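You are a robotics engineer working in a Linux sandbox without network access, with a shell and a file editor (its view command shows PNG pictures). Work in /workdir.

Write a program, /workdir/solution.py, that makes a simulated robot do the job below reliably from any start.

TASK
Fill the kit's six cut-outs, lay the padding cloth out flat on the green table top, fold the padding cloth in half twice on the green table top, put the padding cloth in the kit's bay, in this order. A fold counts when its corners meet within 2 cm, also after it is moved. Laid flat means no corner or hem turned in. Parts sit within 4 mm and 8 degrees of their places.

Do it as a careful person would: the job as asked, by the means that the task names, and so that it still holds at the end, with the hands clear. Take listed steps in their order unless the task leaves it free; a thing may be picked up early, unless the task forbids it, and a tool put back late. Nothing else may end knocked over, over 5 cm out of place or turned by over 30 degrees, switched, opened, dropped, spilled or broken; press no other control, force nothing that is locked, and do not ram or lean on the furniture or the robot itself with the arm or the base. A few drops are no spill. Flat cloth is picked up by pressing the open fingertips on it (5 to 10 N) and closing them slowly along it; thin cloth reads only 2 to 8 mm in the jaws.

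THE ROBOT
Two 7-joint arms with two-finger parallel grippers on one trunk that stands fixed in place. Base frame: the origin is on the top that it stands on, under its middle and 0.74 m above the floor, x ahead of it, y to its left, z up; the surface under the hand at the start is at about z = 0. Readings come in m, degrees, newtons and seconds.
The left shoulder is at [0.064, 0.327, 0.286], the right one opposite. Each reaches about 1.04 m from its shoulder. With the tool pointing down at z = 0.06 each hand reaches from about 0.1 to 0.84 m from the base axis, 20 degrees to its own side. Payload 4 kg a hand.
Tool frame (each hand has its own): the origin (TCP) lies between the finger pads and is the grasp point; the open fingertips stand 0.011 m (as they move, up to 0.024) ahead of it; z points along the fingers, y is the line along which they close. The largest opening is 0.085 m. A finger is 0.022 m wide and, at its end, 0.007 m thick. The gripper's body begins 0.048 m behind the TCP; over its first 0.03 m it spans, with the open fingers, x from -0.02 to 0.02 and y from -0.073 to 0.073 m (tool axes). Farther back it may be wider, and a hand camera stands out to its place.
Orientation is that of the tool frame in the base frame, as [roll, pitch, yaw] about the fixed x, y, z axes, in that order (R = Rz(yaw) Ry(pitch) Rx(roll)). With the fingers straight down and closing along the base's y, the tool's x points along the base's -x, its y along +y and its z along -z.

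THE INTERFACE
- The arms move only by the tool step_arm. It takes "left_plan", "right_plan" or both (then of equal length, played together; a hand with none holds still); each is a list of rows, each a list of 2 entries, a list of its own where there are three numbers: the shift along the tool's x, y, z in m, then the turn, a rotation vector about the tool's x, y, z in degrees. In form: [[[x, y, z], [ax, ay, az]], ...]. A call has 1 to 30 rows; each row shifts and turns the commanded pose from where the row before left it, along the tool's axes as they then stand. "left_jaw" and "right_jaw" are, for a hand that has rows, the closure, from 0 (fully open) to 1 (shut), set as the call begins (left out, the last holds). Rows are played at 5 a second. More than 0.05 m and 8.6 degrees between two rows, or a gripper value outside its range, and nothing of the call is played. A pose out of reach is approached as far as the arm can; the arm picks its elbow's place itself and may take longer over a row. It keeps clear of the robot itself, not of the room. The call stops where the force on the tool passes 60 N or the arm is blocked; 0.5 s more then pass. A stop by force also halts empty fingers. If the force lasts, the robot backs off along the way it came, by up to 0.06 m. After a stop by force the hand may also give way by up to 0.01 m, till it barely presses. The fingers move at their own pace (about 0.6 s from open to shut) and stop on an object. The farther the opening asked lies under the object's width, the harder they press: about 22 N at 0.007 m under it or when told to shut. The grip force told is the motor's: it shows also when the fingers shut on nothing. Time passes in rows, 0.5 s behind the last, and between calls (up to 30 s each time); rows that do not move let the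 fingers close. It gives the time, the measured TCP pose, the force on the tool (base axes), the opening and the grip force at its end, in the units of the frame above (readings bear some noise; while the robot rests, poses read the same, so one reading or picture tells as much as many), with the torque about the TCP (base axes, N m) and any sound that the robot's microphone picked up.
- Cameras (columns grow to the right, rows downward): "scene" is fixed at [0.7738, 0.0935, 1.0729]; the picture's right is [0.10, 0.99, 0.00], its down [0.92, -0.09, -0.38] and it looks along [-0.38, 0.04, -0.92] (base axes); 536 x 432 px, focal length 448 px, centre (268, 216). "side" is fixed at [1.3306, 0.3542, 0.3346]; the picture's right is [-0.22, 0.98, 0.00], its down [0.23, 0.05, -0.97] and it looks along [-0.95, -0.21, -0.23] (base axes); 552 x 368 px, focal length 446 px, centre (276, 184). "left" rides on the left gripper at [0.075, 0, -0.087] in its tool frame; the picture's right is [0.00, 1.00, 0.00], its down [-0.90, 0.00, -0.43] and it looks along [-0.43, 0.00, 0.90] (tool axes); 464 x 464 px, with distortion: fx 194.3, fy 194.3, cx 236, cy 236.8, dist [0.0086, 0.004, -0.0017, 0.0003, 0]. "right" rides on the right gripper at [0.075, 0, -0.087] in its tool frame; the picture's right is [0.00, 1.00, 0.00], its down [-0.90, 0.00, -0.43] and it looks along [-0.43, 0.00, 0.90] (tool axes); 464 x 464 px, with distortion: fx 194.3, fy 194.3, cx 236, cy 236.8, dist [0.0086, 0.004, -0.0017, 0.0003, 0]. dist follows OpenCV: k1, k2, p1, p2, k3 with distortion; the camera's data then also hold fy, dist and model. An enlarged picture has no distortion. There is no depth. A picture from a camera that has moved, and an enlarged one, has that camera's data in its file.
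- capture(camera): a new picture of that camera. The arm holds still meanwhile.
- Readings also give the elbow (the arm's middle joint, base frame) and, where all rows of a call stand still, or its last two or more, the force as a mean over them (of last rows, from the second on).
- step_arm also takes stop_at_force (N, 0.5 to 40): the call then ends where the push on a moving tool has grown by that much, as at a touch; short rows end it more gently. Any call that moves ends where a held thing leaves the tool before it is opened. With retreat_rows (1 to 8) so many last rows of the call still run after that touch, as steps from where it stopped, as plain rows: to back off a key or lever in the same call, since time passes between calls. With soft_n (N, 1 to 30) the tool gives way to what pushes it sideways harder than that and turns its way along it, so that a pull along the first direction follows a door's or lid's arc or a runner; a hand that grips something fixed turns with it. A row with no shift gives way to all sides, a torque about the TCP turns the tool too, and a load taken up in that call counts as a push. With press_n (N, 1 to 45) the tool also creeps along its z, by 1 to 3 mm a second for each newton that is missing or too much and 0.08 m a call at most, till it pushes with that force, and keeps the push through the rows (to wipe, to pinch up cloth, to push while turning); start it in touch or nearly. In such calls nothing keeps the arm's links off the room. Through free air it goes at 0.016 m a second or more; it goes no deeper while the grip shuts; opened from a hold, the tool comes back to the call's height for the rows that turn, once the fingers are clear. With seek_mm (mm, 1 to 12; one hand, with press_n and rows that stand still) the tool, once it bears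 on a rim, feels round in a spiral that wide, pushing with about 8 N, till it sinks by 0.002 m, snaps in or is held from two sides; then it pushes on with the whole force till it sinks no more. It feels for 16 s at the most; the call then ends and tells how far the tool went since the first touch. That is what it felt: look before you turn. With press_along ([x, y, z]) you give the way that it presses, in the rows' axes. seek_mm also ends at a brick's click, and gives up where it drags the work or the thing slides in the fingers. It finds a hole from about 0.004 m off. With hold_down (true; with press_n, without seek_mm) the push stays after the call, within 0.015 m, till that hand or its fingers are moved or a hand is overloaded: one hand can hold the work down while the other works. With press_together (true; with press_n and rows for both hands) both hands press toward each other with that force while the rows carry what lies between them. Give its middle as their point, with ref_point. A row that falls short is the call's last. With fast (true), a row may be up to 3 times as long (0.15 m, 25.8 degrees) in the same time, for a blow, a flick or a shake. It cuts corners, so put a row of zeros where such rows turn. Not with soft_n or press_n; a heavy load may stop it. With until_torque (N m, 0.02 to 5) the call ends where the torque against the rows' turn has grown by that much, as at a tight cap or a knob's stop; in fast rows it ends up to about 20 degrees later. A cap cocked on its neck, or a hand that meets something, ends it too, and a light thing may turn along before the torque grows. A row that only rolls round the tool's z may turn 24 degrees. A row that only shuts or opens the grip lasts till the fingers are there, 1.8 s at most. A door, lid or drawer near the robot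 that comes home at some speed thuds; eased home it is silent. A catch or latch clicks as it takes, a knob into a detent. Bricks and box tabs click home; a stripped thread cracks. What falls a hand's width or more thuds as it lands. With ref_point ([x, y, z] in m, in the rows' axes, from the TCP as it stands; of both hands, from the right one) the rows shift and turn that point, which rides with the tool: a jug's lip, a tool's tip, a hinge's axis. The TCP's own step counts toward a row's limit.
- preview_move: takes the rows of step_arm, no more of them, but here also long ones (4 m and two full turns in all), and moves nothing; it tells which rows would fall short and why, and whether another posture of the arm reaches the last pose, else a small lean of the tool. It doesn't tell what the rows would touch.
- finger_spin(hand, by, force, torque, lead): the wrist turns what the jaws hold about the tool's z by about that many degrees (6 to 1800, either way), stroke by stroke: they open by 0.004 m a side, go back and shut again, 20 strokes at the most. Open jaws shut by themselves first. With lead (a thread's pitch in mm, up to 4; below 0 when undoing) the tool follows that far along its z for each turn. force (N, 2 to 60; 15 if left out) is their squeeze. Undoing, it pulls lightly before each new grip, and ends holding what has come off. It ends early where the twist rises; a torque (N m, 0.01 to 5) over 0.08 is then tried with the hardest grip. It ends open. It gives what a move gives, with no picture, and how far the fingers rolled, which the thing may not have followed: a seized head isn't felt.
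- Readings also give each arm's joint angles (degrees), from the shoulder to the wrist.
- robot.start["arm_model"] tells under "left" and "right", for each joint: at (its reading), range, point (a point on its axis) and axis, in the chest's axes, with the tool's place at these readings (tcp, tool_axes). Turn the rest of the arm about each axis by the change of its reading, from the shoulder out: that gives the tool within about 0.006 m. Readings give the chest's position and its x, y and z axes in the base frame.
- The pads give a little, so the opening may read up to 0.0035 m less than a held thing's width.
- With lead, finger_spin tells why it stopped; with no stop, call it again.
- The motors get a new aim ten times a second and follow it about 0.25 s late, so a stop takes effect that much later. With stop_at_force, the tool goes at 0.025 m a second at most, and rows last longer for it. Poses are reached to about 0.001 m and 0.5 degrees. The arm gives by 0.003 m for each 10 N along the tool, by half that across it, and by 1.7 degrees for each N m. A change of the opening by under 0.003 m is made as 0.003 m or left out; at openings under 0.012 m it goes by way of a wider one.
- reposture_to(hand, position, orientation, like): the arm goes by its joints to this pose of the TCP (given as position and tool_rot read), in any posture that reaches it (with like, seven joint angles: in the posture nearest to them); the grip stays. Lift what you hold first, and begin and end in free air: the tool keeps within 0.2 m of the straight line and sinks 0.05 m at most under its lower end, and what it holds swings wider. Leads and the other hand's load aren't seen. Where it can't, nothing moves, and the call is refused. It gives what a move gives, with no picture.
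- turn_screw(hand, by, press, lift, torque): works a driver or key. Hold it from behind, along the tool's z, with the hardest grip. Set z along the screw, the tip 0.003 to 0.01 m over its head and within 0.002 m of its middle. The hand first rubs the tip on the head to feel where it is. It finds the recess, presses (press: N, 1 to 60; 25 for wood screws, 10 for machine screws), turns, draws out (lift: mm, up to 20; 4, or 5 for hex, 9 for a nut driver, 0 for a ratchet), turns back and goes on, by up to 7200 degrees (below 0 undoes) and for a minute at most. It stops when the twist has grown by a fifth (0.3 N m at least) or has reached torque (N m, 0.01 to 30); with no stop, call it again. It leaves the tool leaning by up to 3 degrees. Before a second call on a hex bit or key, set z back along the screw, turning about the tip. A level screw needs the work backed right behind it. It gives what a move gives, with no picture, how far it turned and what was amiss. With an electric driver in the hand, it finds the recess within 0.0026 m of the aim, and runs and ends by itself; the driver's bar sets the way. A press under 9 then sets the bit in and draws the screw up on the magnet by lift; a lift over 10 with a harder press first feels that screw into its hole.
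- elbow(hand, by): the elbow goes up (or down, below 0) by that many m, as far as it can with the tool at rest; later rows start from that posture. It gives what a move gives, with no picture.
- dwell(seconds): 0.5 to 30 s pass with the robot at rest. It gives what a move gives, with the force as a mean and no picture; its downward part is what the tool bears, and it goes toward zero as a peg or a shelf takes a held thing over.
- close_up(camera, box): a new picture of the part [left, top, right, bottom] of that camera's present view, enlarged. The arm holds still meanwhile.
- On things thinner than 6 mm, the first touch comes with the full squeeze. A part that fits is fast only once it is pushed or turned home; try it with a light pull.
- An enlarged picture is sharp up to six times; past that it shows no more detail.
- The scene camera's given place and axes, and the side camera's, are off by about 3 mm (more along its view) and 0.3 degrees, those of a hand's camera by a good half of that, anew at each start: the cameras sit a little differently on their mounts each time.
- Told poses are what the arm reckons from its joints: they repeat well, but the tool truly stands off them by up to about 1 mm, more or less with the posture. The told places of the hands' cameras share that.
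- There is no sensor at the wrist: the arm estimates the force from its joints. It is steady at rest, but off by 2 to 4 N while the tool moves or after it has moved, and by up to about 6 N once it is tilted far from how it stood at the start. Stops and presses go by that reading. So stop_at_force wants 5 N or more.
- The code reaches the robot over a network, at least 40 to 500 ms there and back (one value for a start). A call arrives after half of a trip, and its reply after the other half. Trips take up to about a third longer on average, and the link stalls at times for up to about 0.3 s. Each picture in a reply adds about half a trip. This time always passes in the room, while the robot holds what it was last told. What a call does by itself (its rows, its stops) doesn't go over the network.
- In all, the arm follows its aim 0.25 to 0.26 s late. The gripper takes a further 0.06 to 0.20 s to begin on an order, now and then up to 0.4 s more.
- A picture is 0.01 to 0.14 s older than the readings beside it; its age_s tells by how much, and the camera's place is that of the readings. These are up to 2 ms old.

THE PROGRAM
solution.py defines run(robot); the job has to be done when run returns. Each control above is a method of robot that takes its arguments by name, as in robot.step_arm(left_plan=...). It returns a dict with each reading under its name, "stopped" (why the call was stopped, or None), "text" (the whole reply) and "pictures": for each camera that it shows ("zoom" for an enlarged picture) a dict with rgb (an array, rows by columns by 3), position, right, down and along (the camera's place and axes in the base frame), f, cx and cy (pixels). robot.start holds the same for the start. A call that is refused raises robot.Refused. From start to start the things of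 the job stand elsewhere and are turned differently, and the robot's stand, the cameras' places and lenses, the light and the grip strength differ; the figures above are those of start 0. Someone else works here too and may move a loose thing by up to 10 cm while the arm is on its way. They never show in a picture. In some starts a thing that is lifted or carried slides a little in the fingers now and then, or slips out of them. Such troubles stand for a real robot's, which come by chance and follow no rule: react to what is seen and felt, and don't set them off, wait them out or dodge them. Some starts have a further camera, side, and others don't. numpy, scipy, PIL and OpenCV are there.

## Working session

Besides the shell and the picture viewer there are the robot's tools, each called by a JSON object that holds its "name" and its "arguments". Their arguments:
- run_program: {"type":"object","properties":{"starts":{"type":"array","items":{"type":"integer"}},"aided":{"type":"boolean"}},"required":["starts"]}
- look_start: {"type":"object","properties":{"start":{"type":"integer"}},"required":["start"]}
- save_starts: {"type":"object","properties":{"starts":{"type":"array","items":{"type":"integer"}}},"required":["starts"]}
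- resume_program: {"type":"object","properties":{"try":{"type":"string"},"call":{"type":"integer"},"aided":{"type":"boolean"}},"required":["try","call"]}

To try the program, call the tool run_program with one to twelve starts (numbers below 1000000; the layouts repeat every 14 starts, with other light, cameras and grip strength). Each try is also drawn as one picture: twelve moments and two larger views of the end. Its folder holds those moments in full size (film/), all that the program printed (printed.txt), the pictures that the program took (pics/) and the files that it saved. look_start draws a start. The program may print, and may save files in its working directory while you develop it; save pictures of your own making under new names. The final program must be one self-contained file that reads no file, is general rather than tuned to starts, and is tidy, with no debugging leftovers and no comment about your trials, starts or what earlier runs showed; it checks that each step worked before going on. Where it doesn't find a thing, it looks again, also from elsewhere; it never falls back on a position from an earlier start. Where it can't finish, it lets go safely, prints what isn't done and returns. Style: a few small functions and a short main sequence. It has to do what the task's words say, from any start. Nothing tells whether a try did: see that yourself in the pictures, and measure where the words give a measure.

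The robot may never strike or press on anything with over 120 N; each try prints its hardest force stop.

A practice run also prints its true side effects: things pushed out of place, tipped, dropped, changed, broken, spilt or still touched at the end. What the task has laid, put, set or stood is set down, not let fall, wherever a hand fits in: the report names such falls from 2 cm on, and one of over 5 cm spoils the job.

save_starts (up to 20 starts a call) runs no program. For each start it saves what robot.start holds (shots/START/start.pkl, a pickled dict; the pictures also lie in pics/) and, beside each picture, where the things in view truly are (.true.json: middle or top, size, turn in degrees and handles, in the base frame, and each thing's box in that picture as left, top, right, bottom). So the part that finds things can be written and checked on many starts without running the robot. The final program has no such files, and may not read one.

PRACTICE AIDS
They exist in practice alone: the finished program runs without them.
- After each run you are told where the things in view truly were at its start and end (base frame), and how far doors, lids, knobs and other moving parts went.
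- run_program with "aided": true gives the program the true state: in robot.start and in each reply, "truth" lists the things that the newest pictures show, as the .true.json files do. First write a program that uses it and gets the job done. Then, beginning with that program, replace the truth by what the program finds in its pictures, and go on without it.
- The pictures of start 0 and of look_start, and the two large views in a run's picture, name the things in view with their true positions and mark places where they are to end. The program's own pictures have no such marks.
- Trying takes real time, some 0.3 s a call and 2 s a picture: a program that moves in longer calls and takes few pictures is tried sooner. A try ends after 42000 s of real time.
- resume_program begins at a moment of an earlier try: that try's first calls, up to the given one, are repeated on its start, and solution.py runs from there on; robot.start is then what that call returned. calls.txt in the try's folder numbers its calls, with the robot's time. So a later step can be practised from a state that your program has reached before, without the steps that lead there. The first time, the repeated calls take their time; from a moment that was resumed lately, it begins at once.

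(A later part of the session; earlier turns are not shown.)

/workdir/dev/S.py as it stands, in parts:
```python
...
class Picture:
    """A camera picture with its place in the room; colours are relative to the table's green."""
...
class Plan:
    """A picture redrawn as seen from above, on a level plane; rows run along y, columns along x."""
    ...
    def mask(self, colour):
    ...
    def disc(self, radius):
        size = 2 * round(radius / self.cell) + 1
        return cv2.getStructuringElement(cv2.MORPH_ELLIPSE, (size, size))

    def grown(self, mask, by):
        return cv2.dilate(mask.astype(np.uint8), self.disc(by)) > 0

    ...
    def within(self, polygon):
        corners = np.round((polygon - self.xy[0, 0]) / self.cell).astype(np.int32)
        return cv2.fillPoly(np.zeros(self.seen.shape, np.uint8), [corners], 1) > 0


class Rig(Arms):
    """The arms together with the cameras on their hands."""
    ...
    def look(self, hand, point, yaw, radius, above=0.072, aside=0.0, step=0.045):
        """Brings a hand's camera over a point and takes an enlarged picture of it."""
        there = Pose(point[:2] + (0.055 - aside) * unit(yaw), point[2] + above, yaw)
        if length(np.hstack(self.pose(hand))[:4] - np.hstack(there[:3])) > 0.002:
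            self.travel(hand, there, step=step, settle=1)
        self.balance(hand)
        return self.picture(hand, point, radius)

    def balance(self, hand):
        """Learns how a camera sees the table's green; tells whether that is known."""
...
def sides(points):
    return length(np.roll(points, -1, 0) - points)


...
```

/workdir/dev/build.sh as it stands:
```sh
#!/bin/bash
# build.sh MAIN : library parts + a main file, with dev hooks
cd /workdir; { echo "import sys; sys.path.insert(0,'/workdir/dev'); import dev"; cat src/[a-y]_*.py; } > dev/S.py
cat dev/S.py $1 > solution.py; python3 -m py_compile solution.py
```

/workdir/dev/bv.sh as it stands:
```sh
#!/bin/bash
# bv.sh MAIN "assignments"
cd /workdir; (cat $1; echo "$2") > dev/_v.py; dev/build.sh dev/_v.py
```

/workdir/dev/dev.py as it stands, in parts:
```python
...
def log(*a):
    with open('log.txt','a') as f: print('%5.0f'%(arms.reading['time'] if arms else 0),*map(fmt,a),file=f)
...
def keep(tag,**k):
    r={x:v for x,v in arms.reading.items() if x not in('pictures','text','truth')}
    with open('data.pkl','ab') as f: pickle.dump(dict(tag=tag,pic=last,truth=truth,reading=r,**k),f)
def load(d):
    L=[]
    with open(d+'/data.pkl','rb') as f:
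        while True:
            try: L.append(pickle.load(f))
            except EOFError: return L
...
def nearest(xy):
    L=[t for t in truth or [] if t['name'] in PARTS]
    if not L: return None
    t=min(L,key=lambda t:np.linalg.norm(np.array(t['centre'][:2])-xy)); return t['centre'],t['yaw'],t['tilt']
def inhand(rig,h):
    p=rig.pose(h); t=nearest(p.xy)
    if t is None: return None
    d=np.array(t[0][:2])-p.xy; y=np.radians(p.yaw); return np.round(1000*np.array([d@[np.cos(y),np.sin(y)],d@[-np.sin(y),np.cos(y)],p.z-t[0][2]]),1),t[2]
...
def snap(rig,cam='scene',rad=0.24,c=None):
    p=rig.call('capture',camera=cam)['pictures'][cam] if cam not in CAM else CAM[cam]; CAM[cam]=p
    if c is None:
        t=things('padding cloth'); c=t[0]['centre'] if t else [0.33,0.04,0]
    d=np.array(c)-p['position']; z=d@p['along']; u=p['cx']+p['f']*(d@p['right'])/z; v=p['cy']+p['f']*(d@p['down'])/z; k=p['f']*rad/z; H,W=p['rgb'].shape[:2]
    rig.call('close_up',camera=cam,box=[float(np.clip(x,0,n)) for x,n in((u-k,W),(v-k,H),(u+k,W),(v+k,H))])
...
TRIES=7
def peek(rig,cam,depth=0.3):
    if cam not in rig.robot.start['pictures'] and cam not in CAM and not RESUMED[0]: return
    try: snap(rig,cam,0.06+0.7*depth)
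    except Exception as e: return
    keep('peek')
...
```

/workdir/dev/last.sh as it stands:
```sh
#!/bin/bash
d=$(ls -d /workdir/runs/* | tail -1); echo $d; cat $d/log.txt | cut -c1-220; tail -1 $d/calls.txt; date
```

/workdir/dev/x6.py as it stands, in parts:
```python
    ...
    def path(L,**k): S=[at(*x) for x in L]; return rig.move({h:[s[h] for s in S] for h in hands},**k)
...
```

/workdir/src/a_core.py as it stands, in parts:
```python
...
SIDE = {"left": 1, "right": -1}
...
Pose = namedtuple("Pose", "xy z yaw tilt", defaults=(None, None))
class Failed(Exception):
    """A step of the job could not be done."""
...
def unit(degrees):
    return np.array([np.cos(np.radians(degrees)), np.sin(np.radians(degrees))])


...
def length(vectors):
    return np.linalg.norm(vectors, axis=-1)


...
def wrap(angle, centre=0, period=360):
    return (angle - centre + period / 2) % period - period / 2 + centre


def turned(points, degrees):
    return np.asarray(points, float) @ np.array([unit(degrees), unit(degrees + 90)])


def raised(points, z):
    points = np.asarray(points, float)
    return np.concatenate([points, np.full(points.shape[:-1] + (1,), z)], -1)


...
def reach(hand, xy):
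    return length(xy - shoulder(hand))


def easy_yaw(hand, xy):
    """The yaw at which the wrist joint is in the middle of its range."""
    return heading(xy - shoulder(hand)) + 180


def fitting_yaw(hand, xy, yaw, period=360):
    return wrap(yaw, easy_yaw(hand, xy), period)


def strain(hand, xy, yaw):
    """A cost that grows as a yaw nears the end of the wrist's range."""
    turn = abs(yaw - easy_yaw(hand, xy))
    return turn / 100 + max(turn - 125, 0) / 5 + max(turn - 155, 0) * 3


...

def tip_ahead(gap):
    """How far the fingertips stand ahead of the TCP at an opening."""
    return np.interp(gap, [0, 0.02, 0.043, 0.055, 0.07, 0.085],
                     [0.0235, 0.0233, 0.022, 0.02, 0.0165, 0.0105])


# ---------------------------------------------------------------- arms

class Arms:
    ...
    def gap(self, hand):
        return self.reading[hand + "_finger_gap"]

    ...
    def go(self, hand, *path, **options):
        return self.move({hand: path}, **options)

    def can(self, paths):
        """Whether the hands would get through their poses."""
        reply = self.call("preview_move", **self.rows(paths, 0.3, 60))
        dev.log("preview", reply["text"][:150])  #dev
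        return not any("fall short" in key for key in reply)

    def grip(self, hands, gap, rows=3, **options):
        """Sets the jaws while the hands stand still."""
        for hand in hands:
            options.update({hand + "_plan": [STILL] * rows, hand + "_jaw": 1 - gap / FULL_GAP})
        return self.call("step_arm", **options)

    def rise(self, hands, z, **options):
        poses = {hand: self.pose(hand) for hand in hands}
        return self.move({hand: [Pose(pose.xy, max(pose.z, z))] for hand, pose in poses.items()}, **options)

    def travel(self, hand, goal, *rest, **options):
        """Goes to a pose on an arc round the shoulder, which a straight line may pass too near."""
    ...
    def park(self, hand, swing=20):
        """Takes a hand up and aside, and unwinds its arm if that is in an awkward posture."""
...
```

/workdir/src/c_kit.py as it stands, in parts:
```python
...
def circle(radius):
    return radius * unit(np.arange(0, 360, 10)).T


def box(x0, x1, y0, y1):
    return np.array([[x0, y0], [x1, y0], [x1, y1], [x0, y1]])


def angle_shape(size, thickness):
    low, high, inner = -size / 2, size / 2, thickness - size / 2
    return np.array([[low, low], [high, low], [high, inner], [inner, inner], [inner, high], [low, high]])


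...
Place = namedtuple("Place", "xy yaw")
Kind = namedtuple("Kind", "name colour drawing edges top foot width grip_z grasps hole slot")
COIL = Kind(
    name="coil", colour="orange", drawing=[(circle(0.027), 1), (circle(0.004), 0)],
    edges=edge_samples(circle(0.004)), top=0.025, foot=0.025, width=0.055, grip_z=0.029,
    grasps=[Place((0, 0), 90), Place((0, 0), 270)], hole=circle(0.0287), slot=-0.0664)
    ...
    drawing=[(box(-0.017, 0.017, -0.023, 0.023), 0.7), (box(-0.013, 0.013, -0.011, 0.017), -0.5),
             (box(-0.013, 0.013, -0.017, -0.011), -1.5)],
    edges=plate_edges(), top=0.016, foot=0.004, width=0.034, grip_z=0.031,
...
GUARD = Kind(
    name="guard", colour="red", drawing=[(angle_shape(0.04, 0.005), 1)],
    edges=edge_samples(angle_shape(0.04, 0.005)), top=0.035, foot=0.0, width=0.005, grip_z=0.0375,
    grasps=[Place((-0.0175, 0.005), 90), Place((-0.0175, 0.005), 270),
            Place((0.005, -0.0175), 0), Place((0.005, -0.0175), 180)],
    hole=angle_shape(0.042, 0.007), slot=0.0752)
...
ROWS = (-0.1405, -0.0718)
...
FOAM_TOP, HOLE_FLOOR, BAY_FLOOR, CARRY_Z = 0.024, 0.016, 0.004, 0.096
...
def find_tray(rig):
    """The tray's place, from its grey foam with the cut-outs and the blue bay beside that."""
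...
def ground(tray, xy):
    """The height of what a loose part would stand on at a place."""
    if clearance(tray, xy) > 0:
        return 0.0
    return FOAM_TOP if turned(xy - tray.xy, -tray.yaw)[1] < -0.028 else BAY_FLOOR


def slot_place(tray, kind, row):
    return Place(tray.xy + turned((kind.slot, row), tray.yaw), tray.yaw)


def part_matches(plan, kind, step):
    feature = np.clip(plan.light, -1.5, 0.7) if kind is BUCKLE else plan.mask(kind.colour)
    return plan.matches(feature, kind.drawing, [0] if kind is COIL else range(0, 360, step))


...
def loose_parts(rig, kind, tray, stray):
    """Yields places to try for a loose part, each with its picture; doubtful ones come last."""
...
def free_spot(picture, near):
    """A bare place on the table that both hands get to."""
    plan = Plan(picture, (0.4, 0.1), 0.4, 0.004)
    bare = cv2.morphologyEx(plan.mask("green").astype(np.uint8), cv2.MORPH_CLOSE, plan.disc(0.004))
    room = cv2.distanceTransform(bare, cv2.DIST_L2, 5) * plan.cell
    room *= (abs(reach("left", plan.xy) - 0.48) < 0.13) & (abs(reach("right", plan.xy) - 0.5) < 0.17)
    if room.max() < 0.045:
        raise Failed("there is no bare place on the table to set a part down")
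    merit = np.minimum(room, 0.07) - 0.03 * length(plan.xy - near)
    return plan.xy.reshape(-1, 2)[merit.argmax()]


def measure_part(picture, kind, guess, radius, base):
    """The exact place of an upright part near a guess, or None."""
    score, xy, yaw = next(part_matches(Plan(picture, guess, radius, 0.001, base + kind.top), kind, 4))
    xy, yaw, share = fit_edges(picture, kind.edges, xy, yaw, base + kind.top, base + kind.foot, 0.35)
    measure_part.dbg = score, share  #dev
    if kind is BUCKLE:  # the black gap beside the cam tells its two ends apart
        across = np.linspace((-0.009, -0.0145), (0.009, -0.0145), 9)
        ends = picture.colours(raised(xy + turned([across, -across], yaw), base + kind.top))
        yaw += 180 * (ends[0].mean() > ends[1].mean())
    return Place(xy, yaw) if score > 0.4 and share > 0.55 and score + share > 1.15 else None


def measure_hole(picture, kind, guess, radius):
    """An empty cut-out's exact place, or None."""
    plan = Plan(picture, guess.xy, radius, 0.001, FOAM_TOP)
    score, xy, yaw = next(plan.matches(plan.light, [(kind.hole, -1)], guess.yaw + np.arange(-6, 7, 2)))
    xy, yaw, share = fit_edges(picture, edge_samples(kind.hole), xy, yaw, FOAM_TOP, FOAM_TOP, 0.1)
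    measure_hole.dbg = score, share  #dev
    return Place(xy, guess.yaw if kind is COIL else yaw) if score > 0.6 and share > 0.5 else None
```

View /workdir/dev/m1.png

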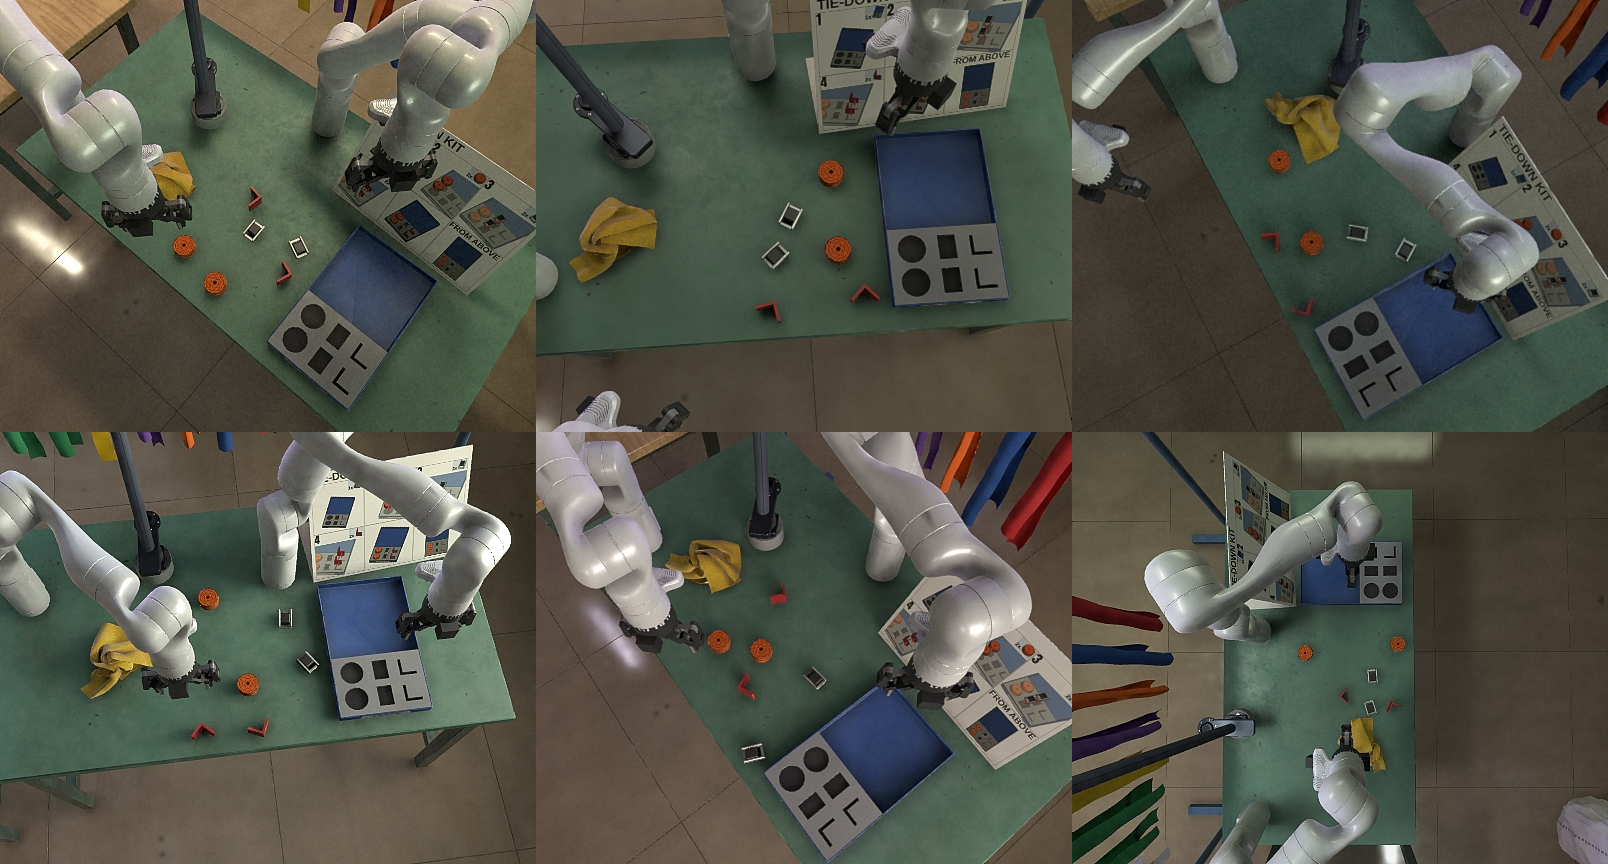

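```bash
cd /workdir && cp -r src /workdir/dev/src_080 && python3 - <<'E'
import re
p='src/a_core.py'; s=open(p).read()
a=s.index('def tip_ahead'); b=s.index('# ---------------------------------------------------------------- arms')
s=s[:a]+s[b:]; open(p,'w').write(s)

p='src/c_kit.py'; s=open(p).read()
s=s.replace('Kind = namedtuple("Kind", "name colour drawing edges top foot width grip_z grasps hole slot")','Kind = namedtuple("Kind", "name colour drawing likeness edges top foot width grip_z grasps hole slot")')
s=s.replace('(circle(0.004), 0)],\n    edges','(circle(0.004), 0)], likeness=0.66,\n    edges')
s=s.replace('(box(-0.013, 0.013, -0.017, -0.011), -1.5)],','(box(-0.013, 0.013, -0.017, -0.011), -1.5)], likeness=0.4,')
s=s.replace('drawing=[(angle_shape(0.04, 0.005), 1)],','drawing=[(angle_shape(0.04, 0.005), 1)], likeness=0.66,')
s=s.replace('merit = np.minimum(room, 0.07) - 0.03','merit = np.minimum(room, 0.1) - 0.05')
s=s.replace('''    score, xy, yaw = next(part_matches(Plan(picture, guess, radius, 0.001, base + kind.top), kind, 4))
''','''    matches = part_matches(Plan(picture, guess, radius, 0.001, base + kind.top), kind, 4)
    score, xy, yaw = max(itertools.islice(matches, 3), key=lambda match: match[0] - 4 * length(match[1] - guess))
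''')
s=s.replace('if score > 0.4 and share > 0.55','if score > kind.likeness and share > 0.55')
s=s.replace('''def measure_hole(''','''def lying_guard(picture, guess, base):
    """Where a toppled guard lies, the way of its length, and whether it stands on both legs like a tent; or None."""
    plan = Plan(picture, guess, 0.1, 0.001, base)
    blobs = [blob for blob in plan.blobs(plan.mask("red"), 0.004) if blob.sum() > 600]
    if not blobs:
        return None
    red = min(blobs, key=lambda blob: length(plan.xy[blob] - guess).min())
    centre, eye, fits = plan.xy[red].mean(0), picture.position - (0, 0, base), []

    def shadow(xy, yaw, tent):
        covered = False
        for leg in box(0, 0.04, 0, 0.005), box(0, 0.005, 0, 0.04):
            section = turned(leg, -135) + (0, 0.0318) if tent else leg - (0.0025, 0)
            points = np.array([(x, y, z) for x in (-0.0175, 0.0175) for y, z in section])
            flat = eye[:2] + (xy + turned(points[:, :2], yaw) - eye[:2]) * eye[2] / (eye[2] - points[:, 2:])
            covered |= plan.within(cv2.convexHull(np.float32(flat))[:, 0])
        return covered

    for tent, yaw in itertools.product((False, True), range(0, 360, 4)):
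        xy = 2 * centre - plan.xy[shadow(centre, yaw, tent)].mean(0)
        xy += centre - plan.xy[shadow(xy, yaw, tent)].mean(0)
        covered = shadow(xy, yaw, tent)
        fits.append(((covered & red).sum() / (covered | red).sum(), Place(xy, yaw), tent))
    overlap, place, tent = max(fits, key=lambda fit: fit[0])
    dev.log("  lying", overlap, place, tent, "other", max(fit[0] for fit in fits if fit[2] != tent or abs(wrap(fit[1].yaw - place.yaw, 0, 180)) > 30), dev.nearest(place.xy))  #dev
    return (place, tent) if overlap > 0.7 else None


def measure_hole(''')
open(p,'w').write(s)
E
cat > src/d_fill.py <<'E'


# ---------------------------------------------------------------- filling the cut-outs

CARRY_STEP = 0.018


def opening(kind):
    return kind.width + 0.02


def holds(rig, hand, kind):
    return abs(rig.gap(hand) - kind.width) < 0.0035


def choose_grasp(rig, hand, picture, kind, part, base, slot):
    """The grasp with most room for fingers and wrist, and the hand's pose for it."""
    plan = Plan(picture, part.xy, 0.06, 0.001, base + 0.012)
    own = plan.grown(plan.within(part.xy + turned(kind.drawing[0][0], part.yaw)), 0.008)
    clutter, cloth = plan.seen & ~own & ~plan.mask("green"), plan.mask("yellow")
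    cloth = cv2.morphologyEx(cloth.astype(np.uint8), cv2.MORPH_OPEN, plan.disc(0.002)) > 0
    span = opening(kind) / 2 + 0.009
    options = []
    for yaw, grasp in itertools.product(range(0, 180, 15) if kind is COIL else [part.yaw], kind.grasps):
        xy = part.xy + turned(grasp.xy, yaw)
        pose = Pose(xy, base + kind.grip_z, fitting_yaw(hand, xy, yaw + grasp.yaw))
        swept = plan.within(xy + turned(box(-0.014, 0.014, -span, span), pose.yaw))
        cost = clutter[swept].sum() / 20 + cloth[swept].sum() / 2 + strain(hand, xy, pose.yaw)
        cost += abs(pose.yaw - rig.pose(hand).yaw) / 150
        cost += strain(hand, slot.xy, fitting_yaw(hand, slot.xy, slot.yaw + grasp.yaw)) if hand == "left" else 0
        options.append((cost, grasp, pose))
    options.sort(key=lambda option: option[0])
    near_body = min(reach(each, part.xy) for each in SIDE) < 0.24 or length(part.xy) < 0.22
    for _, grasp, pose in options[:8]:
        if not near_body or rig.can({hand: [pose._replace(z=CARRY_Z), pose]}):
            return grasp, pose
    raise Failed(f"a {kind.name} lies where the hand cannot get at it")


def study(rig, hand, kind, xy, base, slot):
    """Looks at an upright part until the hand has measured it from the yaw at which it will take it."""
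    radius, easy = 0.08, easy_yaw(hand, xy)
    yaw = np.clip(fitting_yaw(hand, xy, rig.pose(hand).yaw), easy - 60, easy + 60)
    for _ in range(5):
        picture = rig.look(hand, raised(xy, base + kind.top), yaw, radius)
        part = measure_part(picture, kind, xy, radius, base)
        dev.log("  study", hand, kind.name, xy, yaw, part, measure_part.dbg); dev.keep("part", name=kind.name, c=xy)  #dev
        if part is None:
            return None
        grasp, pose = choose_grasp(rig, hand, picture, kind, part, base, slot)
        if radius < 0.08 and length(part.xy - xy) < 0.005 and (abs(pose.yaw - yaw) < 16 or hand == "right"):
            break
        xy, yaw, radius = part.xy, pose.yaw if hand == "left" else yaw, 0.058
    return part, grasp, pose


def take(rig, hand, kind, part, pose, base):
    """Takes a part up; gives how far along the fingers' width it sits off the TCP, or None."""
    rig.go(hand, pose._replace(z=rig.pose(hand).z), pose._replace(z=base + kind.top + 0.038), gap=opening(kind))
    again = measure_part(rig.picture(hand, raised(part.xy, base + kind.top), 0.06), kind, part.xy, 0.06, base)
    dev.log("  again", None if again is None else (again.xy - part.xy) * 1000, measure_part.dbg); dev.keep("again", name=kind.name, c=part.xy)  #dev
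    if again and length(again.xy - part.xy) > 0.008:
        return None
    if rig.go(hand, pose, step=0.005, stop_at_force=8):
        along = (pose.xy - rig.pose(hand).xy) @ unit(pose.yaw)
        rig.grip([hand], 0)
        dev.log("  grip", rig.gap(hand), along * 1000, dev.inhand(rig, hand))  #dev
        if holds(rig, hand, kind) and rig.rise([hand], CARRY_Z + base):
            return along
    rig.grip([hand], opening(kind))
    rig.rise([hand], CARRY_Z + base)
    return None


def set_down(rig, hand, kind, xy):
    """Stands the held part on a bare place of the table."""
    yaw = np.clip(rig.pose(hand).yaw, easy_yaw(hand, xy) - 120, easy_yaw(hand, xy) + 120)
    rig.travel(hand, Pose(xy, rig.pose(hand).z, yaw), Pose(xy, kind.grip_z + 0.02), step=CARRY_STEP)
    if holds(rig, hand, kind):
        rig.go(hand, Pose(xy, kind.grip_z - 0.002), step=0.004, stop_at_force=6)
    rig.grip([hand], opening(kind))
    rig.rise([hand], CARRY_Z)


def tip_over(rig, hand, xy, base, spare):
    """Turns a toppled guard a quarter round onto a bare place; tells whether there was such a guard."""
    picture = rig.look(hand, raised(xy, base), easy_yaw(hand, xy), 0.1, above=0.115, aside=0.03)
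    dev.keep("lying", c=xy, base=base, green=rig.green.get(hand))  #dev
    found = lying_guard(picture, xy, base)
    if not found:
        return False
    (xy, yaw), tent = found
    yaw, width = fitting_yaw(hand, xy, yaw + 90 * tent, 180), 0.035 if tent else GUARD.width
    pose = Pose(xy - (0.002 if tent else 0.009) * unit(yaw), base + 0.034, yaw, -20 * unit(yaw))
    if not rig.can({hand: [pose._replace(z=base + CARRY_Z), pose]}):
        pose = pose._replace(tilt=None)
    rig.go(hand, pose._replace(z=base + CARRY_Z), pose._replace(z=pose.z + 0.035), gap=width + 0.02)
    rig.go(hand, pose, step=0.005, stop_at_force=8)
    rig.grip([hand], 0)
    dev.log("  tip grip", rig.gap(hand), rig.pose(hand), dev.nearest(xy))  #dev
    if abs(rig.gap(hand) - width) < 0.0035:
        yaw = easy_yaw(hand, spare) + 90 * SIDE[hand]
        low = Pose(spare, 0.05, yaw, 65 * unit(yaw))
        rig.go(hand, pose._replace(z=base + CARRY_Z), step=CARRY_STEP)
        rig.travel(hand, Pose(spare, CARRY_Z, yaw), low._replace(z=0.08), low, step=CARRY_STEP)
        if rig.gap(hand) > 0.002:
            rig.go(hand, low._replace(z=0.02), step=0.003, stop_at_force=7)
        dev.log("  tip down", rig.gap(hand), rig.pose(hand), dev.nearest(spare)); dev.peek(rig, "side", 0.1, raised(spare, 0.03))  #dev
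    rig.grip([hand], width + 0.02)
    pose = rig.pose(hand)
    rig.go(hand, pose._replace(xy=pose.xy + pose.tilt / 1500, z=pose.z + 0.015), pose._replace(z=0.13), Pose(pose.xy, 0.15))
    dev.log("  tipped", dev.nearest(spare))  #dev
    return True


def calibrate(rig, tray):
    """Sees one cut-out from two opposite yaws: half the difference is the left camera's own error."""
    slot = slot_place(tray, COIL, ROWS[0])
    yaws = easy_yaw("left", slot.xy) + np.array([-90, 90])
    holes = [measure_hole(rig.look("left", raised(slot.xy, FOAM_TOP), yaw, 0.058), COIL, slot, 0.058)
             for yaw in yaws]
    if all(holes):
        rig.bias["left"] += turned(holes[0].xy - holes[1].xy, -yaws[0]) / 2
    dev.log("bias", rig.bias["left"] * 1000)  #dev


def fetch(rig, tray, kind, slot, filled, stray):
    """Tries to get a loose part into the left hand; gives a bare place and, if the hand has the part, its grasp and offset."""
    for xy, picture in loose_parts(rig, kind, tray, stray):
        if any(length(xy - place.xy) < 0.025 for place in filled):
            continue
        spare, base = free_spot(picture, xy), ground(tray, xy)
        hand = "left" if reach("left", xy) > 0.275 else "right"
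        if hand == "right":
            rig.park("left", np.clip(easy_yaw("left", xy) - 125, 20, 55))
            rig.go("right", Pose(spare, 0.3, 200), gap=0.0)
            rig.balance("right")
        found = study(rig, hand, kind, xy, base, slot)
        if not found:
            found = kind is GUARD and tip_over(rig, hand, xy, base, spare)
        elif any(length(found[0].xy - place.xy) < 0.01 for place in filled):
            found = None
        else:
            part, grasp, pose = found
            along = take(rig, hand, kind, part, pose, base)
            if along is not None and hand == "left" and base < FOAM_TOP:
                return spare, (grasp, along)
            if along is not None:
                set_down(rig, hand, kind, spare)
        if hand == "right":
            rig.park(hand)
        if found:
            return spare, None
    raise Failed(f"no loose {kind.name} was found")


def insert(rig, kind, grasp, along, slot):
    """Finds a cut-out, touches the held part down at and round it until it sinks below the rim, and lets go."""
    yaw = fitting_yaw("left", slot.xy, slot.yaw + grasp.yaw)
    hole = measure_hole(rig.look("left", raised(slot.xy, FOAM_TOP), yaw, 0.058, step=CARRY_STEP), kind, slot, 0.058)
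    dev.log("  hole", None if hole is None else ((hole.xy - slot.xy) * 1000, hole.yaw), measure_hole.dbg, rig.gap("left")); dev.keep("hole", name=kind.name, c=slot.xy)  #dev
    if not hole or not holds(rig, "left", kind):
        return hole
    yaw = fitting_yaw("left", hole.xy, hole.yaw + grasp.yaw)
    seat = Pose(hole.xy + turned(grasp.xy, hole.yaw) - along * unit(yaw), HOLE_FLOOR + kind.grip_z, yaw)
    clear, rim = seat.z + 0.018, seat.z + FOAM_TOP - HOLE_FLOOR
    rig.go("left", seat._replace(z=CARRY_Z), seat._replace(z=clear), step=CARRY_STEP)
    rings = [*0.0013 * unit(np.arange(0, 360, 60)).T, *0.0025 * unit(np.arange(20, 380, 45)).T]
    for offset in [(0, 0), (0, 0.004), (0, 0), *rings, (0, 0)]:
        if not holds(rig, "left", kind):
            break
        spot = seat._replace(xy=seat.xy + turned(offset, yaw))
        rig.go("left", rig.pose("left")._replace(z=clear), spot._replace(z=clear))
        dev.log("  above", turned(rig.pose("left").xy - seat.xy, -yaw) * 1000, rig.pose("left").yaw - yaw, dev.inhand(rig, "left"))  #dev
        rig.go("left", spot._replace(z=seat.z - 0.003), step=0.0013, stop_at_force=6)
        dev.log("  TAP", np.array(offset) * 1000, (rig.pose("left").z - seat.z) * 1000)  #dev
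        if rig.pose("left").z < rim - 0.0055:
            rig.grip(["left"], kind.width + 0.012)
            break
        rim = max(rim, rig.pose("left").z)
    rig.rise(["left"], CARRY_Z + 0.01)
    return hole


def seated(rig, kind, hole):
    """Whether a part is in a cut-out, and so far down in it that it is seen at the same place from two sides."""
    top, yaw = raised(hole.xy, HOLE_FLOOR + kind.top), rig.pose("left").yaw
    parts = [measure_part(rig.look("left", top, yaw, 0.055, aside=aside), kind, hole.xy, 0.055, HOLE_FLOOR)
             for aside in (0.03, -0.045)]
    dev.log("  seated", [part and (turned(part.xy - hole.xy, -yaw) * 1000, wrap(part.yaw - hole.yaw)) for part in parts], measure_part.dbg, dev.nearest(hole.xy)); dev.keep("seated", name=kind.name, c=hole.xy)  #dev
    return (all(parts) and length(parts[0].xy - parts[1].xy) < 0.002
            and length((parts[0].xy + parts[1].xy) / 2 - hole.xy) < 0.0038)


def fill(rig, tray, kind, index):
    """Puts a loose part into the first or the second cut-out for its kind; gives the tray's place."""
    stray = None
    for _ in range(12):
        *filled, slot = [slot_place(tray, kind, row) for row in ROWS[:index + 1]]
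        (spare, held), stray = fetch(rig, tray, kind, slot, filled, stray), None
        if not held or not holds(rig, "left", kind):
            continue
        hole = insert(rig, kind, *held, slot)
        if holds(rig, "left", kind):
            set_down(rig, "left", kind, spare)
        elif hole and seated(rig, kind, hole):
            return tray
        else:
            stray = slot.xy
        tray = find_tray(rig)
    raise Failed(f"a {kind.name} could not be seated")
E
python3 - <<'E'
p='/workdir/dev/dev.py'; s=open(p).read()
s=s.replace("def peek(rig,cam,depth=0.3):","def peek(rig,cam,depth=0.3,c=None):").replace("snap(rig,cam,0.06+0.7*depth)","snap(rig,cam,0.06+0.7*depth,c)")
open(p,'w').write(s)
E
grep -n "guard" runs/063_start0/log.txt | head -30; sed -n 165,175p runs/063_start0/calls.txt; sed -n 135,141p runs/063_start5/calls.txt
```

```text
48:  206 FILL guard -0.1405
49:  214   study left guard [0.488 0.148] 179.9 [[0.4872 0.1498] 204.1] [0.8971 0.9737]
50:  216   study left guard [0.4872 0.1498] 204.1 [[0.4871 0.1497] 204.2] [0.9462 0.9737]
67:  266 FILL guard -0.0718
68:  279   study left guard [0.28 0.09] 89.7 [[0.2835 0.0949] 215.2] [0.798 0.9342]
69:  282   study left guard [0.2835 0.0949] 35.19 [[0.2833 0.0949] 214.8] [0.8416 0.9342]
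77:  311   study left guard [0.7465 0.2658] 179.9 [[0.7481 0.2674] 44.7] [0.8603 0.8289]
78:  314   study left guard [0.7481 0.2674] 134.7 [[0.748  0.2659] 44.59] [0.9113 0.75]
82:  331   study left guard [0.502 0.096] 180 None [0.4741 0.05263]
83:  361   study left guard [0.482 0.084] 150.2 None [0.4468 0.3158]
84:  363   study left guard [0.518 0.09 ] 150.3 None [0.4854 0.1447]
85:  365   study left guard [0.5   0.116] 150.3 None [0.5712 0.1316]
86:  367   study left guard [0.494 0.076] 150.2 None [0.4772 0.25]
87:  369   study left guard [0.496 0.112] 150.2 None [0.5747 0.25]
88:  372   study left guard [0.746 0.264] 150.2 [[0.7466 0.2668] 41.86] [0.9177 0.9079]
89:  375   study left guard [0.7466 0.2668] 221.9 [[0.7463 0.267 ] 41.84] [0.82 0.9211]
90:  379   study left guard [0.526 0.092] 213 None [0.5461 0.4868]
91:  381   study left guard [0.528 0.084] 212.4 None [0.4918 0.4079]
92:  384   study left guard [0.75  0.268] 212.2 [[0.7463 0.267 ] 41.52] [0.8234 0.8421]
93:  386   study left guard [0.7463 0.267 ] 221.5 [[0.7462 0.2669] 41.59] [0.8196 0.8684]
94:  388   study left guard [0.748 0.262] 221.3 [[0.7465 0.2671] 41.78] [0.8397 0.9342]
95:  390   study left guard [0.7465 0.2671] 221.8 [[0.7465 0.2668] 41.58] [0.8164 0.9079]
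96:  390 FAILED no loose guard was found
165 314.1 s close_up
166 315.9 s step_arm
167 316.3 s close_up
168 319.0 s step_arm
169 320.9 s step_arm
170 322.4 s step_arm
171 324.3 s step_arm
172 325.4 s step_arm
173 328.3 s step_arm
174 328.7 s capture
175 331.4 s step_arm
135 264.7 s close_up
136 267.4 s step_arm
137 269.3 s step_arm
138 270.6 s step_arm
139 273.1 s step_arm
140 273.5 s close_up
141 280.0 s step_arm
```

```bash
cd /workdir && cat > dev/x23.py <<'E'

def run(robot):
    rig=Rig(robot); dev.RESUMED[0]=True; rig.grip(SIDE,0.03); rig.rise(['left'],0.12)
    tray=find_tray(rig); dev.YAW[0]=wrap(tray.yaw,10,90)
    for index in IDX:
        dev.log('FILL',index)
        try: tray=fill(rig,tray,GUARD,index)
        except Failed as e: dev.log('FAILED',e)
    rig.park('left')
E
dev/bv.sh dev/x23.py "IDX=(0,1)"; sed -n 48,82p runs/063_start0/log.txt | cut -c1-170; grep -n "FILL\|FAILED" runs/063_start5/log.txt
```

```text
  206 FILL guard -0.1405
  214   study left guard [0.488 0.148] 179.9 [[0.4872 0.1498] 204.1] [0.8971 0.9737]
  216   study left guard [0.4872 0.1498] 204.1 [[0.4871 0.1497] 204.2] [0.9462 0.9737]
  218   again [-0.5041 -0.4249] [0.6869 0.9211]
  224   grip 0.0048 -0.3499 [[-5.5 17.5 19.8] 0]
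  230   hole [[-0.4975 -1.8415] 44.89] [0.9094 1]
  235   above [0.0502 0.003 ] -0.09105 [[-5.4 17.5 21.4] 4]
  238   TAP [0 0] 11
  240   above [0.1833 4.3873] -0.09175 [[-4.9 18.1 21.9] 4]
  243   TAP [0. 4.] 10.9
  244   above [0.4033 0.2158] 0.3084 [[-5.  18.  21.9] 4]
  247   TAP [0 0] 10.8
  248   above [ 1.4649 -0.2772] -0.1915 [[-4.8 18.5 21.1] 4]
  251   TAP [1.3 0. ] 11
  253   above [1.0374 1.419 ] 0.3083 [[-5.6 18.3 21.5] 4]
  256   TAP [0.65   1.1258] 10.8
  257   above [-1.4365  0.9194] -0.09114 [[-4.7 17.3 21.9] 5]
  261   TAP [-0.65    1.1258] 3.3
  266   seated [[0.3088 0.2696] -0.03895] [0.8941 0.7368] [[0.746 0.265 0.034] 45 0]
  266 FILL guard -0.0718
  279   study left guard [0.28 0.09] 89.7 [[0.2835 0.0949] 215.2] [0.798 0.9342]
  282   study left guard [0.2835 0.0949] 35.19 [[0.2833 0.0949] 214.8] [0.8416 0.9342]
  284   again None [0.581 0.5658]
  290   grip 0.0048 -0.1999 [[  4.5 -17.4  19.7] 0]
  294    stopped: stopped in row 11 (left hand): the held thing left the tool; the commanded pose is now the measured one
  294   hole None [0.0001113 0]
  299   hole [[ 1.2095 -1.5952] 44.47] [0.6661 0.8205]
  301   seated [[0.2097 1.9615] 0.008354] [0.8329 0.9342] [[0.746 0.265 0.034] 45 0]
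  304 tray 0.8438 [0.594 0.312] 45
  311   study left guard [0.7465 0.2658] 179.9 [[0.7481 0.2674] 44.7] [0.8603 0.8289]
  314   study left guard [0.7481 0.2674] 134.7 [[0.748  0.2659] 44.59] [0.9113 0.75]
  316   again [ 0.5501 -2.8705] [0.7426 0.5789]
  321   grip 0.0048 -0.7749 [[ -4.  -17.3  24.5] 3]
  322    stopped: stopped in row 2 (left hand): the held thing left the tool; the commanded pose is now the measured one
  331   study left guard [0.502 0.096] 180 None [0.4741 0.05263]
3:   30 FILL coil -0.1405
12:   67 FILL coil -0.0718
21:  105 FILL buckle -0.1405
36:  157 FILL buckle -0.0718
51:  209 FILL guard -0.1405
60:  246 FILL guard -0.0718
95:  380 FAILED no loose guard was found
```

{"name": "resume_program", "arguments": {"try": "063_start0", "call": 172, "aided": true}}

```text
start 0: the program ran to its end; ended at 532 s after 124 calls; force stops 0; side effects: none; picture: runs/081_start0/film.png
truly, at the start (base frame, m): lashing coil middle [0.396, -0.081, 0.013], turned -134.0 degrees; small cam buckle middle [0.424, 0.202, 0.01], turned -72.0 degrees; edge guard middle [0.487, 0.149, 0.018], turned -156.0 degrees; lashing coil middle [0.497, -0.009, 0.013], turned 40.0 degrees; small cam buckle middle [0.368, 0.095, 0.01], turned 47.0 degrees; edge guard middle [0.283, 0.094, 0.018], turned -145.0 degrees; padding cloth middle [0.198, -0.143, 0.019], its own corners [[0.172, -0.244, 0.007], [0.242, -0.173, 0.002], [0.282, -0.114, 0.001], [0.143, -0.093, 0.002]], 21% lying open; green table top top [0.276, 0.163, 0.0], turned 45.0 degrees; kit's bay top [0.54, 0.365, 0.004], turned 45.0 degrees; leaflet middle [0.362, 0.521, 0.133], turned 42.0 degrees; kit tray middle [0.594, 0.311, 0.012], turned 45.0 degrees
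truly, at the end (base frame, m): lashing coil middle [0.598, 0.214, 0.029], turned -134.0 degrees; small cam buckle middle [0.65, 0.265, 0.026], turned 45.0 degrees; edge guard middle [0.747, 0.265, 0.034], turned 45.0 degrees; lashing coil middle [0.646, 0.166, 0.029], turned 18.0 degrees; small cam buckle middle [0.698, 0.216, 0.026], turned 45.0 degrees; edge guard middle [0.497, 0.093, 0.004], turned -155.0 degrees; padding cloth middle [0.198, -0.143, 0.019], its own corners [[0.172, -0.244, 0.007], [0.242, -0.173, 0.002], [0.282, -0.114, 0.001], [0.143, -0.093, 0.002]], 21% lying open; green table top top [0.276, 0.163, 0.0], turned 45.0 degrees; kit's bay top [0.54, 0.365, 0.004], turned 45.0 degrees; leaflet middle [0.362, 0.521, 0.133], turned 42.0 degrees; kit tray middle [0.594, 0.311, 0.012], turned 45.0 degrees
```

```bash
cd /workdir && dev/last.sh
```

```text
/workdir/runs/081_start0
  332 tray 0.8225 [0.594 0.315] 45
  332 FILL 0
  365   study left guard [0.5   0.096] 149.9 None [0.4682 0.4474]
  367   lying 0.5549 [[0.4935 0.0807] 48] False other 0.5302 [[0.497 0.093 0.004] -155 90]
  369   study left guard [0.482 0.086] 152.2 None [0.4455 0.1711]
  371   lying 0.6771 [[0.4929 0.0784] 36] False other 0.6177 [[0.497 0.093 0.004] -155 90]
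  373   study left guard [0.494 0.11 ] 149.8 None [0.5552 0.2237]
  375   lying 0.5496 [[0.4918 0.0765] 36] False other 0.5246 [[0.497 0.093 0.004] -155 90]
  377   study left guard [0.5   0.116] 153.4 None [0.563 0.1184]
  379   lying 0.5103 [[0.4951 0.0815] 60] False other 0.5056 [[0.497 0.093 0.004] -155 90]
  381   study left guard [0.52 0.09] 154.2 None [0.4879 0.1842]
  383   lying 0.4847 [[0.4932 0.0828] 56] False other 0.4605 [[0.497 0.093 0.004] -155 90]
  385   study left guard [0.494 0.078] 152.4 None [0.426 0.3947]
  387   lying 0.6377 [[0.4943 0.0805] 44] False other 0.554 [[0.497 0.093 0.004] -155 90]
  391   study left guard [0.746 0.266] 150 [[0.7463 0.268 ] 41.6] [0.9001 0.8816]
  393   study left guard [0.7463 0.268 ] 131.6 [[0.7464 0.268 ] 41.85] [0.921 0.9079]
  397   study left guard [0.7464 0.268 ] 221.8 [[0.7453 0.2671] 41.55] [0.8116 0.8816]
  400   again None [0.5556 0.4079]
  405   grip 0.0048 -0.2677 [[  5.  -17.4  19.4] 0]
  424   study left guard [0.39 0.19] 179.8 [[0.3853 0.1912] 41.8] [0.8519 1]
  427   study left guard [0.3853 0.1912] 131.8 [[0.386  0.1913] 41.77] [0.9262 0.9868]
  429   again [-0.0814  0.6942] [0.6832 0.9737]
  434   grip 0.0048 -0.1175 [[ -5.2 -18.2  19.9] 0]
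  441   hole [[-0.1588 -3.1617] 45.05] [0.9035 1] 0.0048
  445   above [-0.3663 -0.2303] 0.05476 [[ -5.7 -17.2  20.8] 0]
  448   TAP [0 0] 8.4
  450   above [0.2027 4.0119] 0.05476 [[ -4.8 -17.2  20.6] 0]
  453   TAP [0. 4.] 8.5
  454   above [-0.2246  0.1939] 0.05476 [[ -5.1 -17.   20.6] 0]
  459   TAP [0 0] 0.3
  466   seated [[[ 0.258 -0.982] -0.1642] [[-1.058  -1.1655] 0.1354]] [0.7895 0.9605] [[0.747 0.265 0.034] 45 0]
  466 FILL 1
  500   study left guard [0.502 0.092] 149.8 None [0.4707 0.3553]
  502   lying 0.5509 [[0.4926 0.0801] 44] False other 0.5294 [[0.497 0.093 0.004] -155 90]
  504   study left guard [0.482 0.086] 151.8 None [0.4567 0.1184]
  506   lying 0.6617 [[0.493  0.0786] 36] False other 0.6133 [[0.497 0.093 0.004] -155 90]
  508   study left guard [0.508 0.112] 150.3 None [0.5806 0.3816]
  510   lying 0.4824 [[0.4934 0.0801] 52] False other 0.4705 [[0.497 0.093 0.004] -155 90]
  512   study left guard [0.5   0.116] 154.2 None [0.5651 0.07895]
  514   lying 0.5114 [[0.4943 0.0795] 52] False other 0.5034 [[0.497 0.093 0.004] -155 90]
  516   study left guard [0.494 0.078] 154.2 None [0.4309 0.3158]
  518   lying 0.6413 [[0.4935 0.0805] 44] False other 0.5865 [[0.497 0.093 0.004] -155 90]
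  520   study left guard [0.494 0.11 ] 149.6 None [0.5588 0.1447]
  522   lying 0.5495 [[0.4897 0.075 ] 28] False other 0.5383 [[0.497 0.093 0.004] -155 90]
  524   study left guard [0.526 0.092] 153.3 None [0.4966 0.1316]
  526   lying 0.4455 [[0.4925 0.0828] 56] False other 0.4211 [[0.497 0.093 0.004] -155 90]
  526 FAILED no loose guard was found
296 531.5 s step_arm
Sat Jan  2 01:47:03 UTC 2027
```

```bash
cd /workdir && cat > dev/t15.py <<'E'
import sys; sys.path.insert(0,'/workdir/dev')
from S import *
L=[d for d in dev.load(sys.argv[1]) if d['tag']=='lying'][:4]
rows=[]
for d in L:
    p=Picture(d['pic'],d['green']); pl=Plan(p,d['c'],0.1,0.001,d['base'])
    m=pl.mask('red').astype(np.uint8)*255
    rows.append(np.vstack([cv2.resize(np.array(d['pic']['rgb'])[...,::-1],(400,400)),cv2.resize(np.dstack([m]*3)[::-1],(400,400),interpolation=0)]))
cv2.imwrite('/workdir/dev/m1.png',np.hstack(rows))
print([t for t in L[0]['truth'] if t['name']=='edge guard'])
E
python3 dev/t15.py runs/081_start0
```

```text
[{'name': 'edge guard', 'centre': [0.746, 0.267, 0.042], 'size': [0.04, 0.04, 0.035], 'yaw': 42.0, 'tilt': 0, 'foot_top_z': [0.024, 0.059]}, {'name': 'edge guard', 'centre': [0.497, 0.093, 0.004], 'size': [0.04, 0.04, 0.035], 'yaw': -155.0, 'tilt': 90, 'foot_top_z': [-0.025, 0.032]}]
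```

View /workdir/dev/m1.png

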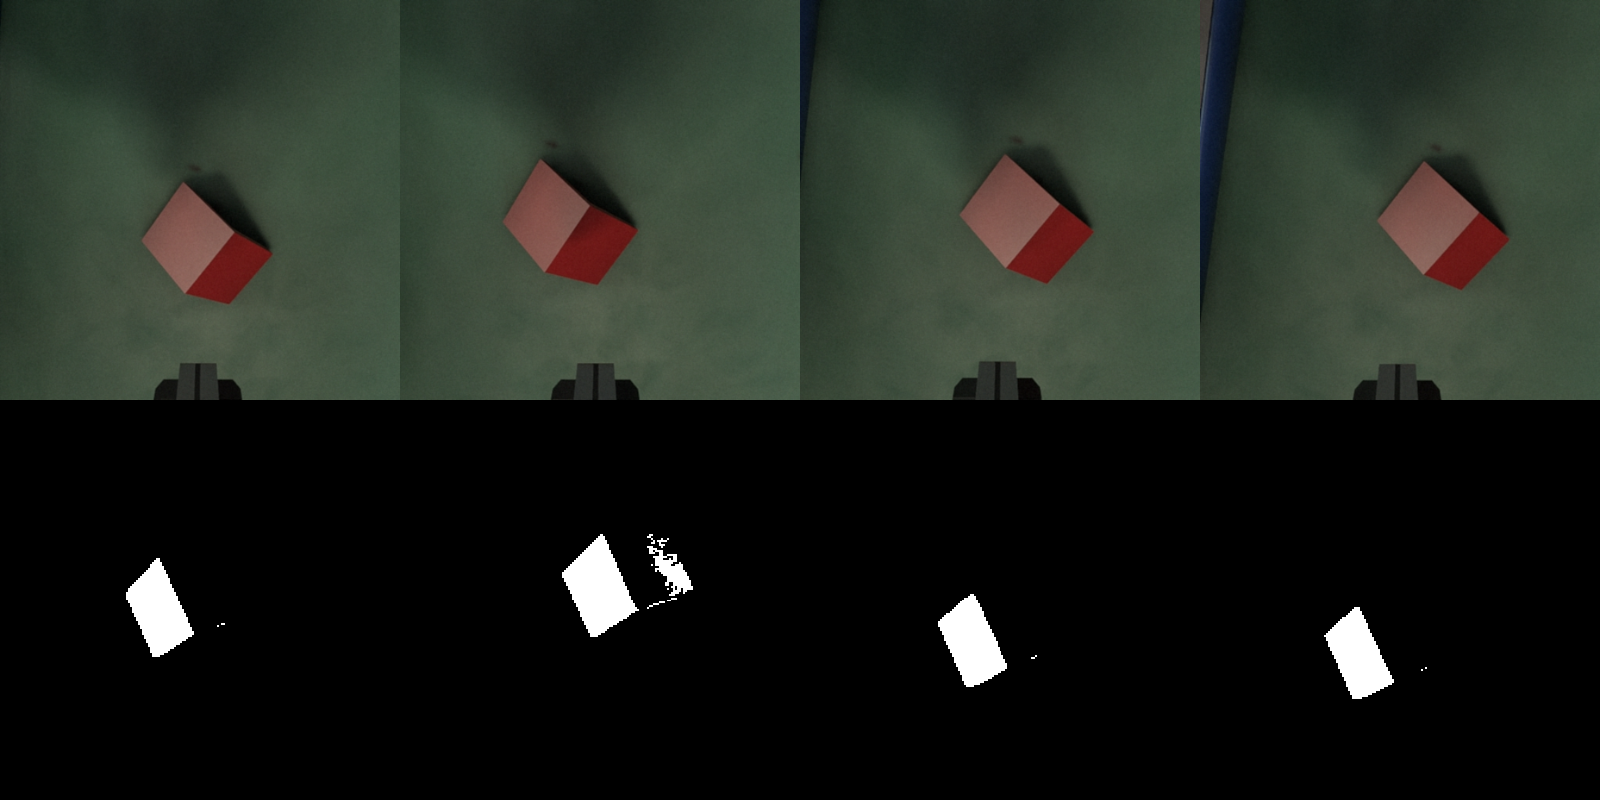

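```bash
cd /workdir && cat > dev/t16.py <<'E'
import sys,glob; sys.path.insert(0,'/workdir/dev')
from S import *
L=[d for d in dev.load('runs/081_start0') if d['tag']=='lying'][:4]
for d in L:
    p=Picture(d['pic'],d['green']); pl=Plan(p,d['c'],0.1,0.001,d['base'])
    m=(pl.red>0.35)&(pl.red<0.8)
    print(np.percentile(pl.red[m],[5,25,50,75,95]),np.percentile(pl.blue[m],[5,50,95]),np.percentile(pl.light[m],[5,50,95]), np.nanpercentile(pl.red[pl.red<0.35],[50,95,99]))
# foam and yellow values
for r in sorted(glob.glob('runs/063_start*')):
    D=dev.load(r); g=[d['green'] for d in D if d.get('green') is not None and d.get('hand')=='left']
    H=[d for d in D if d['tag']=='hole']
    if not g or not H: continue
    d=H[0]; pl=Plan(Picture(d['pic'],g[0]),d['c'],0.05,0.001,0.024); m=pl.light>-0.3
    C=[d for d in D if d['tag']=='cloth' and d['hand']=='left'][0]; pc=Plan(Picture(C['pic'],g[0]),C['c'],0.25,0.002,0.0); y=pc.mask('yellow')
    print(r,'foam red',np.percentile(pl.red[m],[5,50,90]),'blue',np.percentile(pl.blue[m],[10,50,90]),'cloth',np.percentile(pc.red[y],[50,95]),np.percentile(pc.blue[y],[50,95]))
E
python3 dev/t16.py
```

```text
[0.4123 0.5627 0.5926 0.619  0.6506] [0.0445 0.1335 0.1491] [-1.6781 -0.0309  0.0849] [0.0218 0.1181 0.2018]
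[0.5023 0.6265 0.6639 0.696  0.7229] [0.0311 0.1336 0.1474] [-0.6292 -0.1404 -0.0282] [0.0264 0.1144 0.1974]
[0.4226 0.5689 0.6086 0.6338 0.6653] [0.0354 0.1335 0.1484] [-2.2726 -0.0913  0.073 ] [0.0229 0.1076 0.1728]
[0.4271 0.5586 0.601  0.6257 0.6695] [0.0602 0.1336 0.1478] [-1.3728 -0.0865  0.0811] [0.0218 0.107  0.1855]
runs/063_start0 foam red [0.2207 0.2432 0.2559] blue [0.1535 0.1666 0.1822] cloth [0.4491 0.5048] [-0.8874 -0.3682]
runs/063_start1 foam red [0.2328 0.2705 0.2847] blue [0.1318 0.1517 0.1694] cloth [0.479  0.5272] [-0.8766 -0.3857]
runs/063_start10 foam red [0.2604 0.2782 0.2933] blue [0.101  0.1221 0.1472] cloth [0.46   0.5147] [-0.8524 -0.3461]
runs/063_start12 foam red [0.2458 0.2625 0.2738] blue [0.1534 0.1638 0.1751] cloth [0.4547 0.5258] [-0.8387 -0.3282]
runs/063_start13 foam red [0.2436 0.253  0.2601] blue [0.1342 0.1426 0.1506] cloth [0.4456 0.505 ] [-0.7591 -0.3295]
runs/063_start2 foam red [0.2794 0.3061 0.3254] blue [0.1022 0.1232 0.1516] cloth [0.4846 0.5319] [-0.846  -0.3382]
runs/063_start3 foam red [0.2731 0.2919 0.3037] blue [0.1248 0.139  0.1522] cloth [0.4778 0.5642] [-0.7487 -0.313 ]
runs/063_start4 foam red [0.2638 0.28   0.2939] blue [0.1439 0.1595 0.1719] cloth [0.4856 0.5282] [-0.9424 -0.4073]
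runs/063_start5 foam red [0.2549 0.2815 0.29  ] blue [0.1492 0.161  0.1726] cloth [0.478  0.5399] [-0.8655 -0.3299]
runs/063_start7 foam red [0.2698 0.2853 0.2956] blue [0.1346 0.1469 0.158 ] cloth [0.4774 0.5657] [-0.8177 -0.3883]
runs/063_start8 foam red [0.2735 0.2972 0.3103] blue [0.1207 0.1373 0.1523] cloth [0.5154 0.5532] [-0.8362 -0.3298]
runs/063_start9 foam red [0.0343 0.2651 0.2784] blue [0.1461 0.1703 0.1854] cloth [0.482  0.5244] [-0.7388 -0.3314]
```

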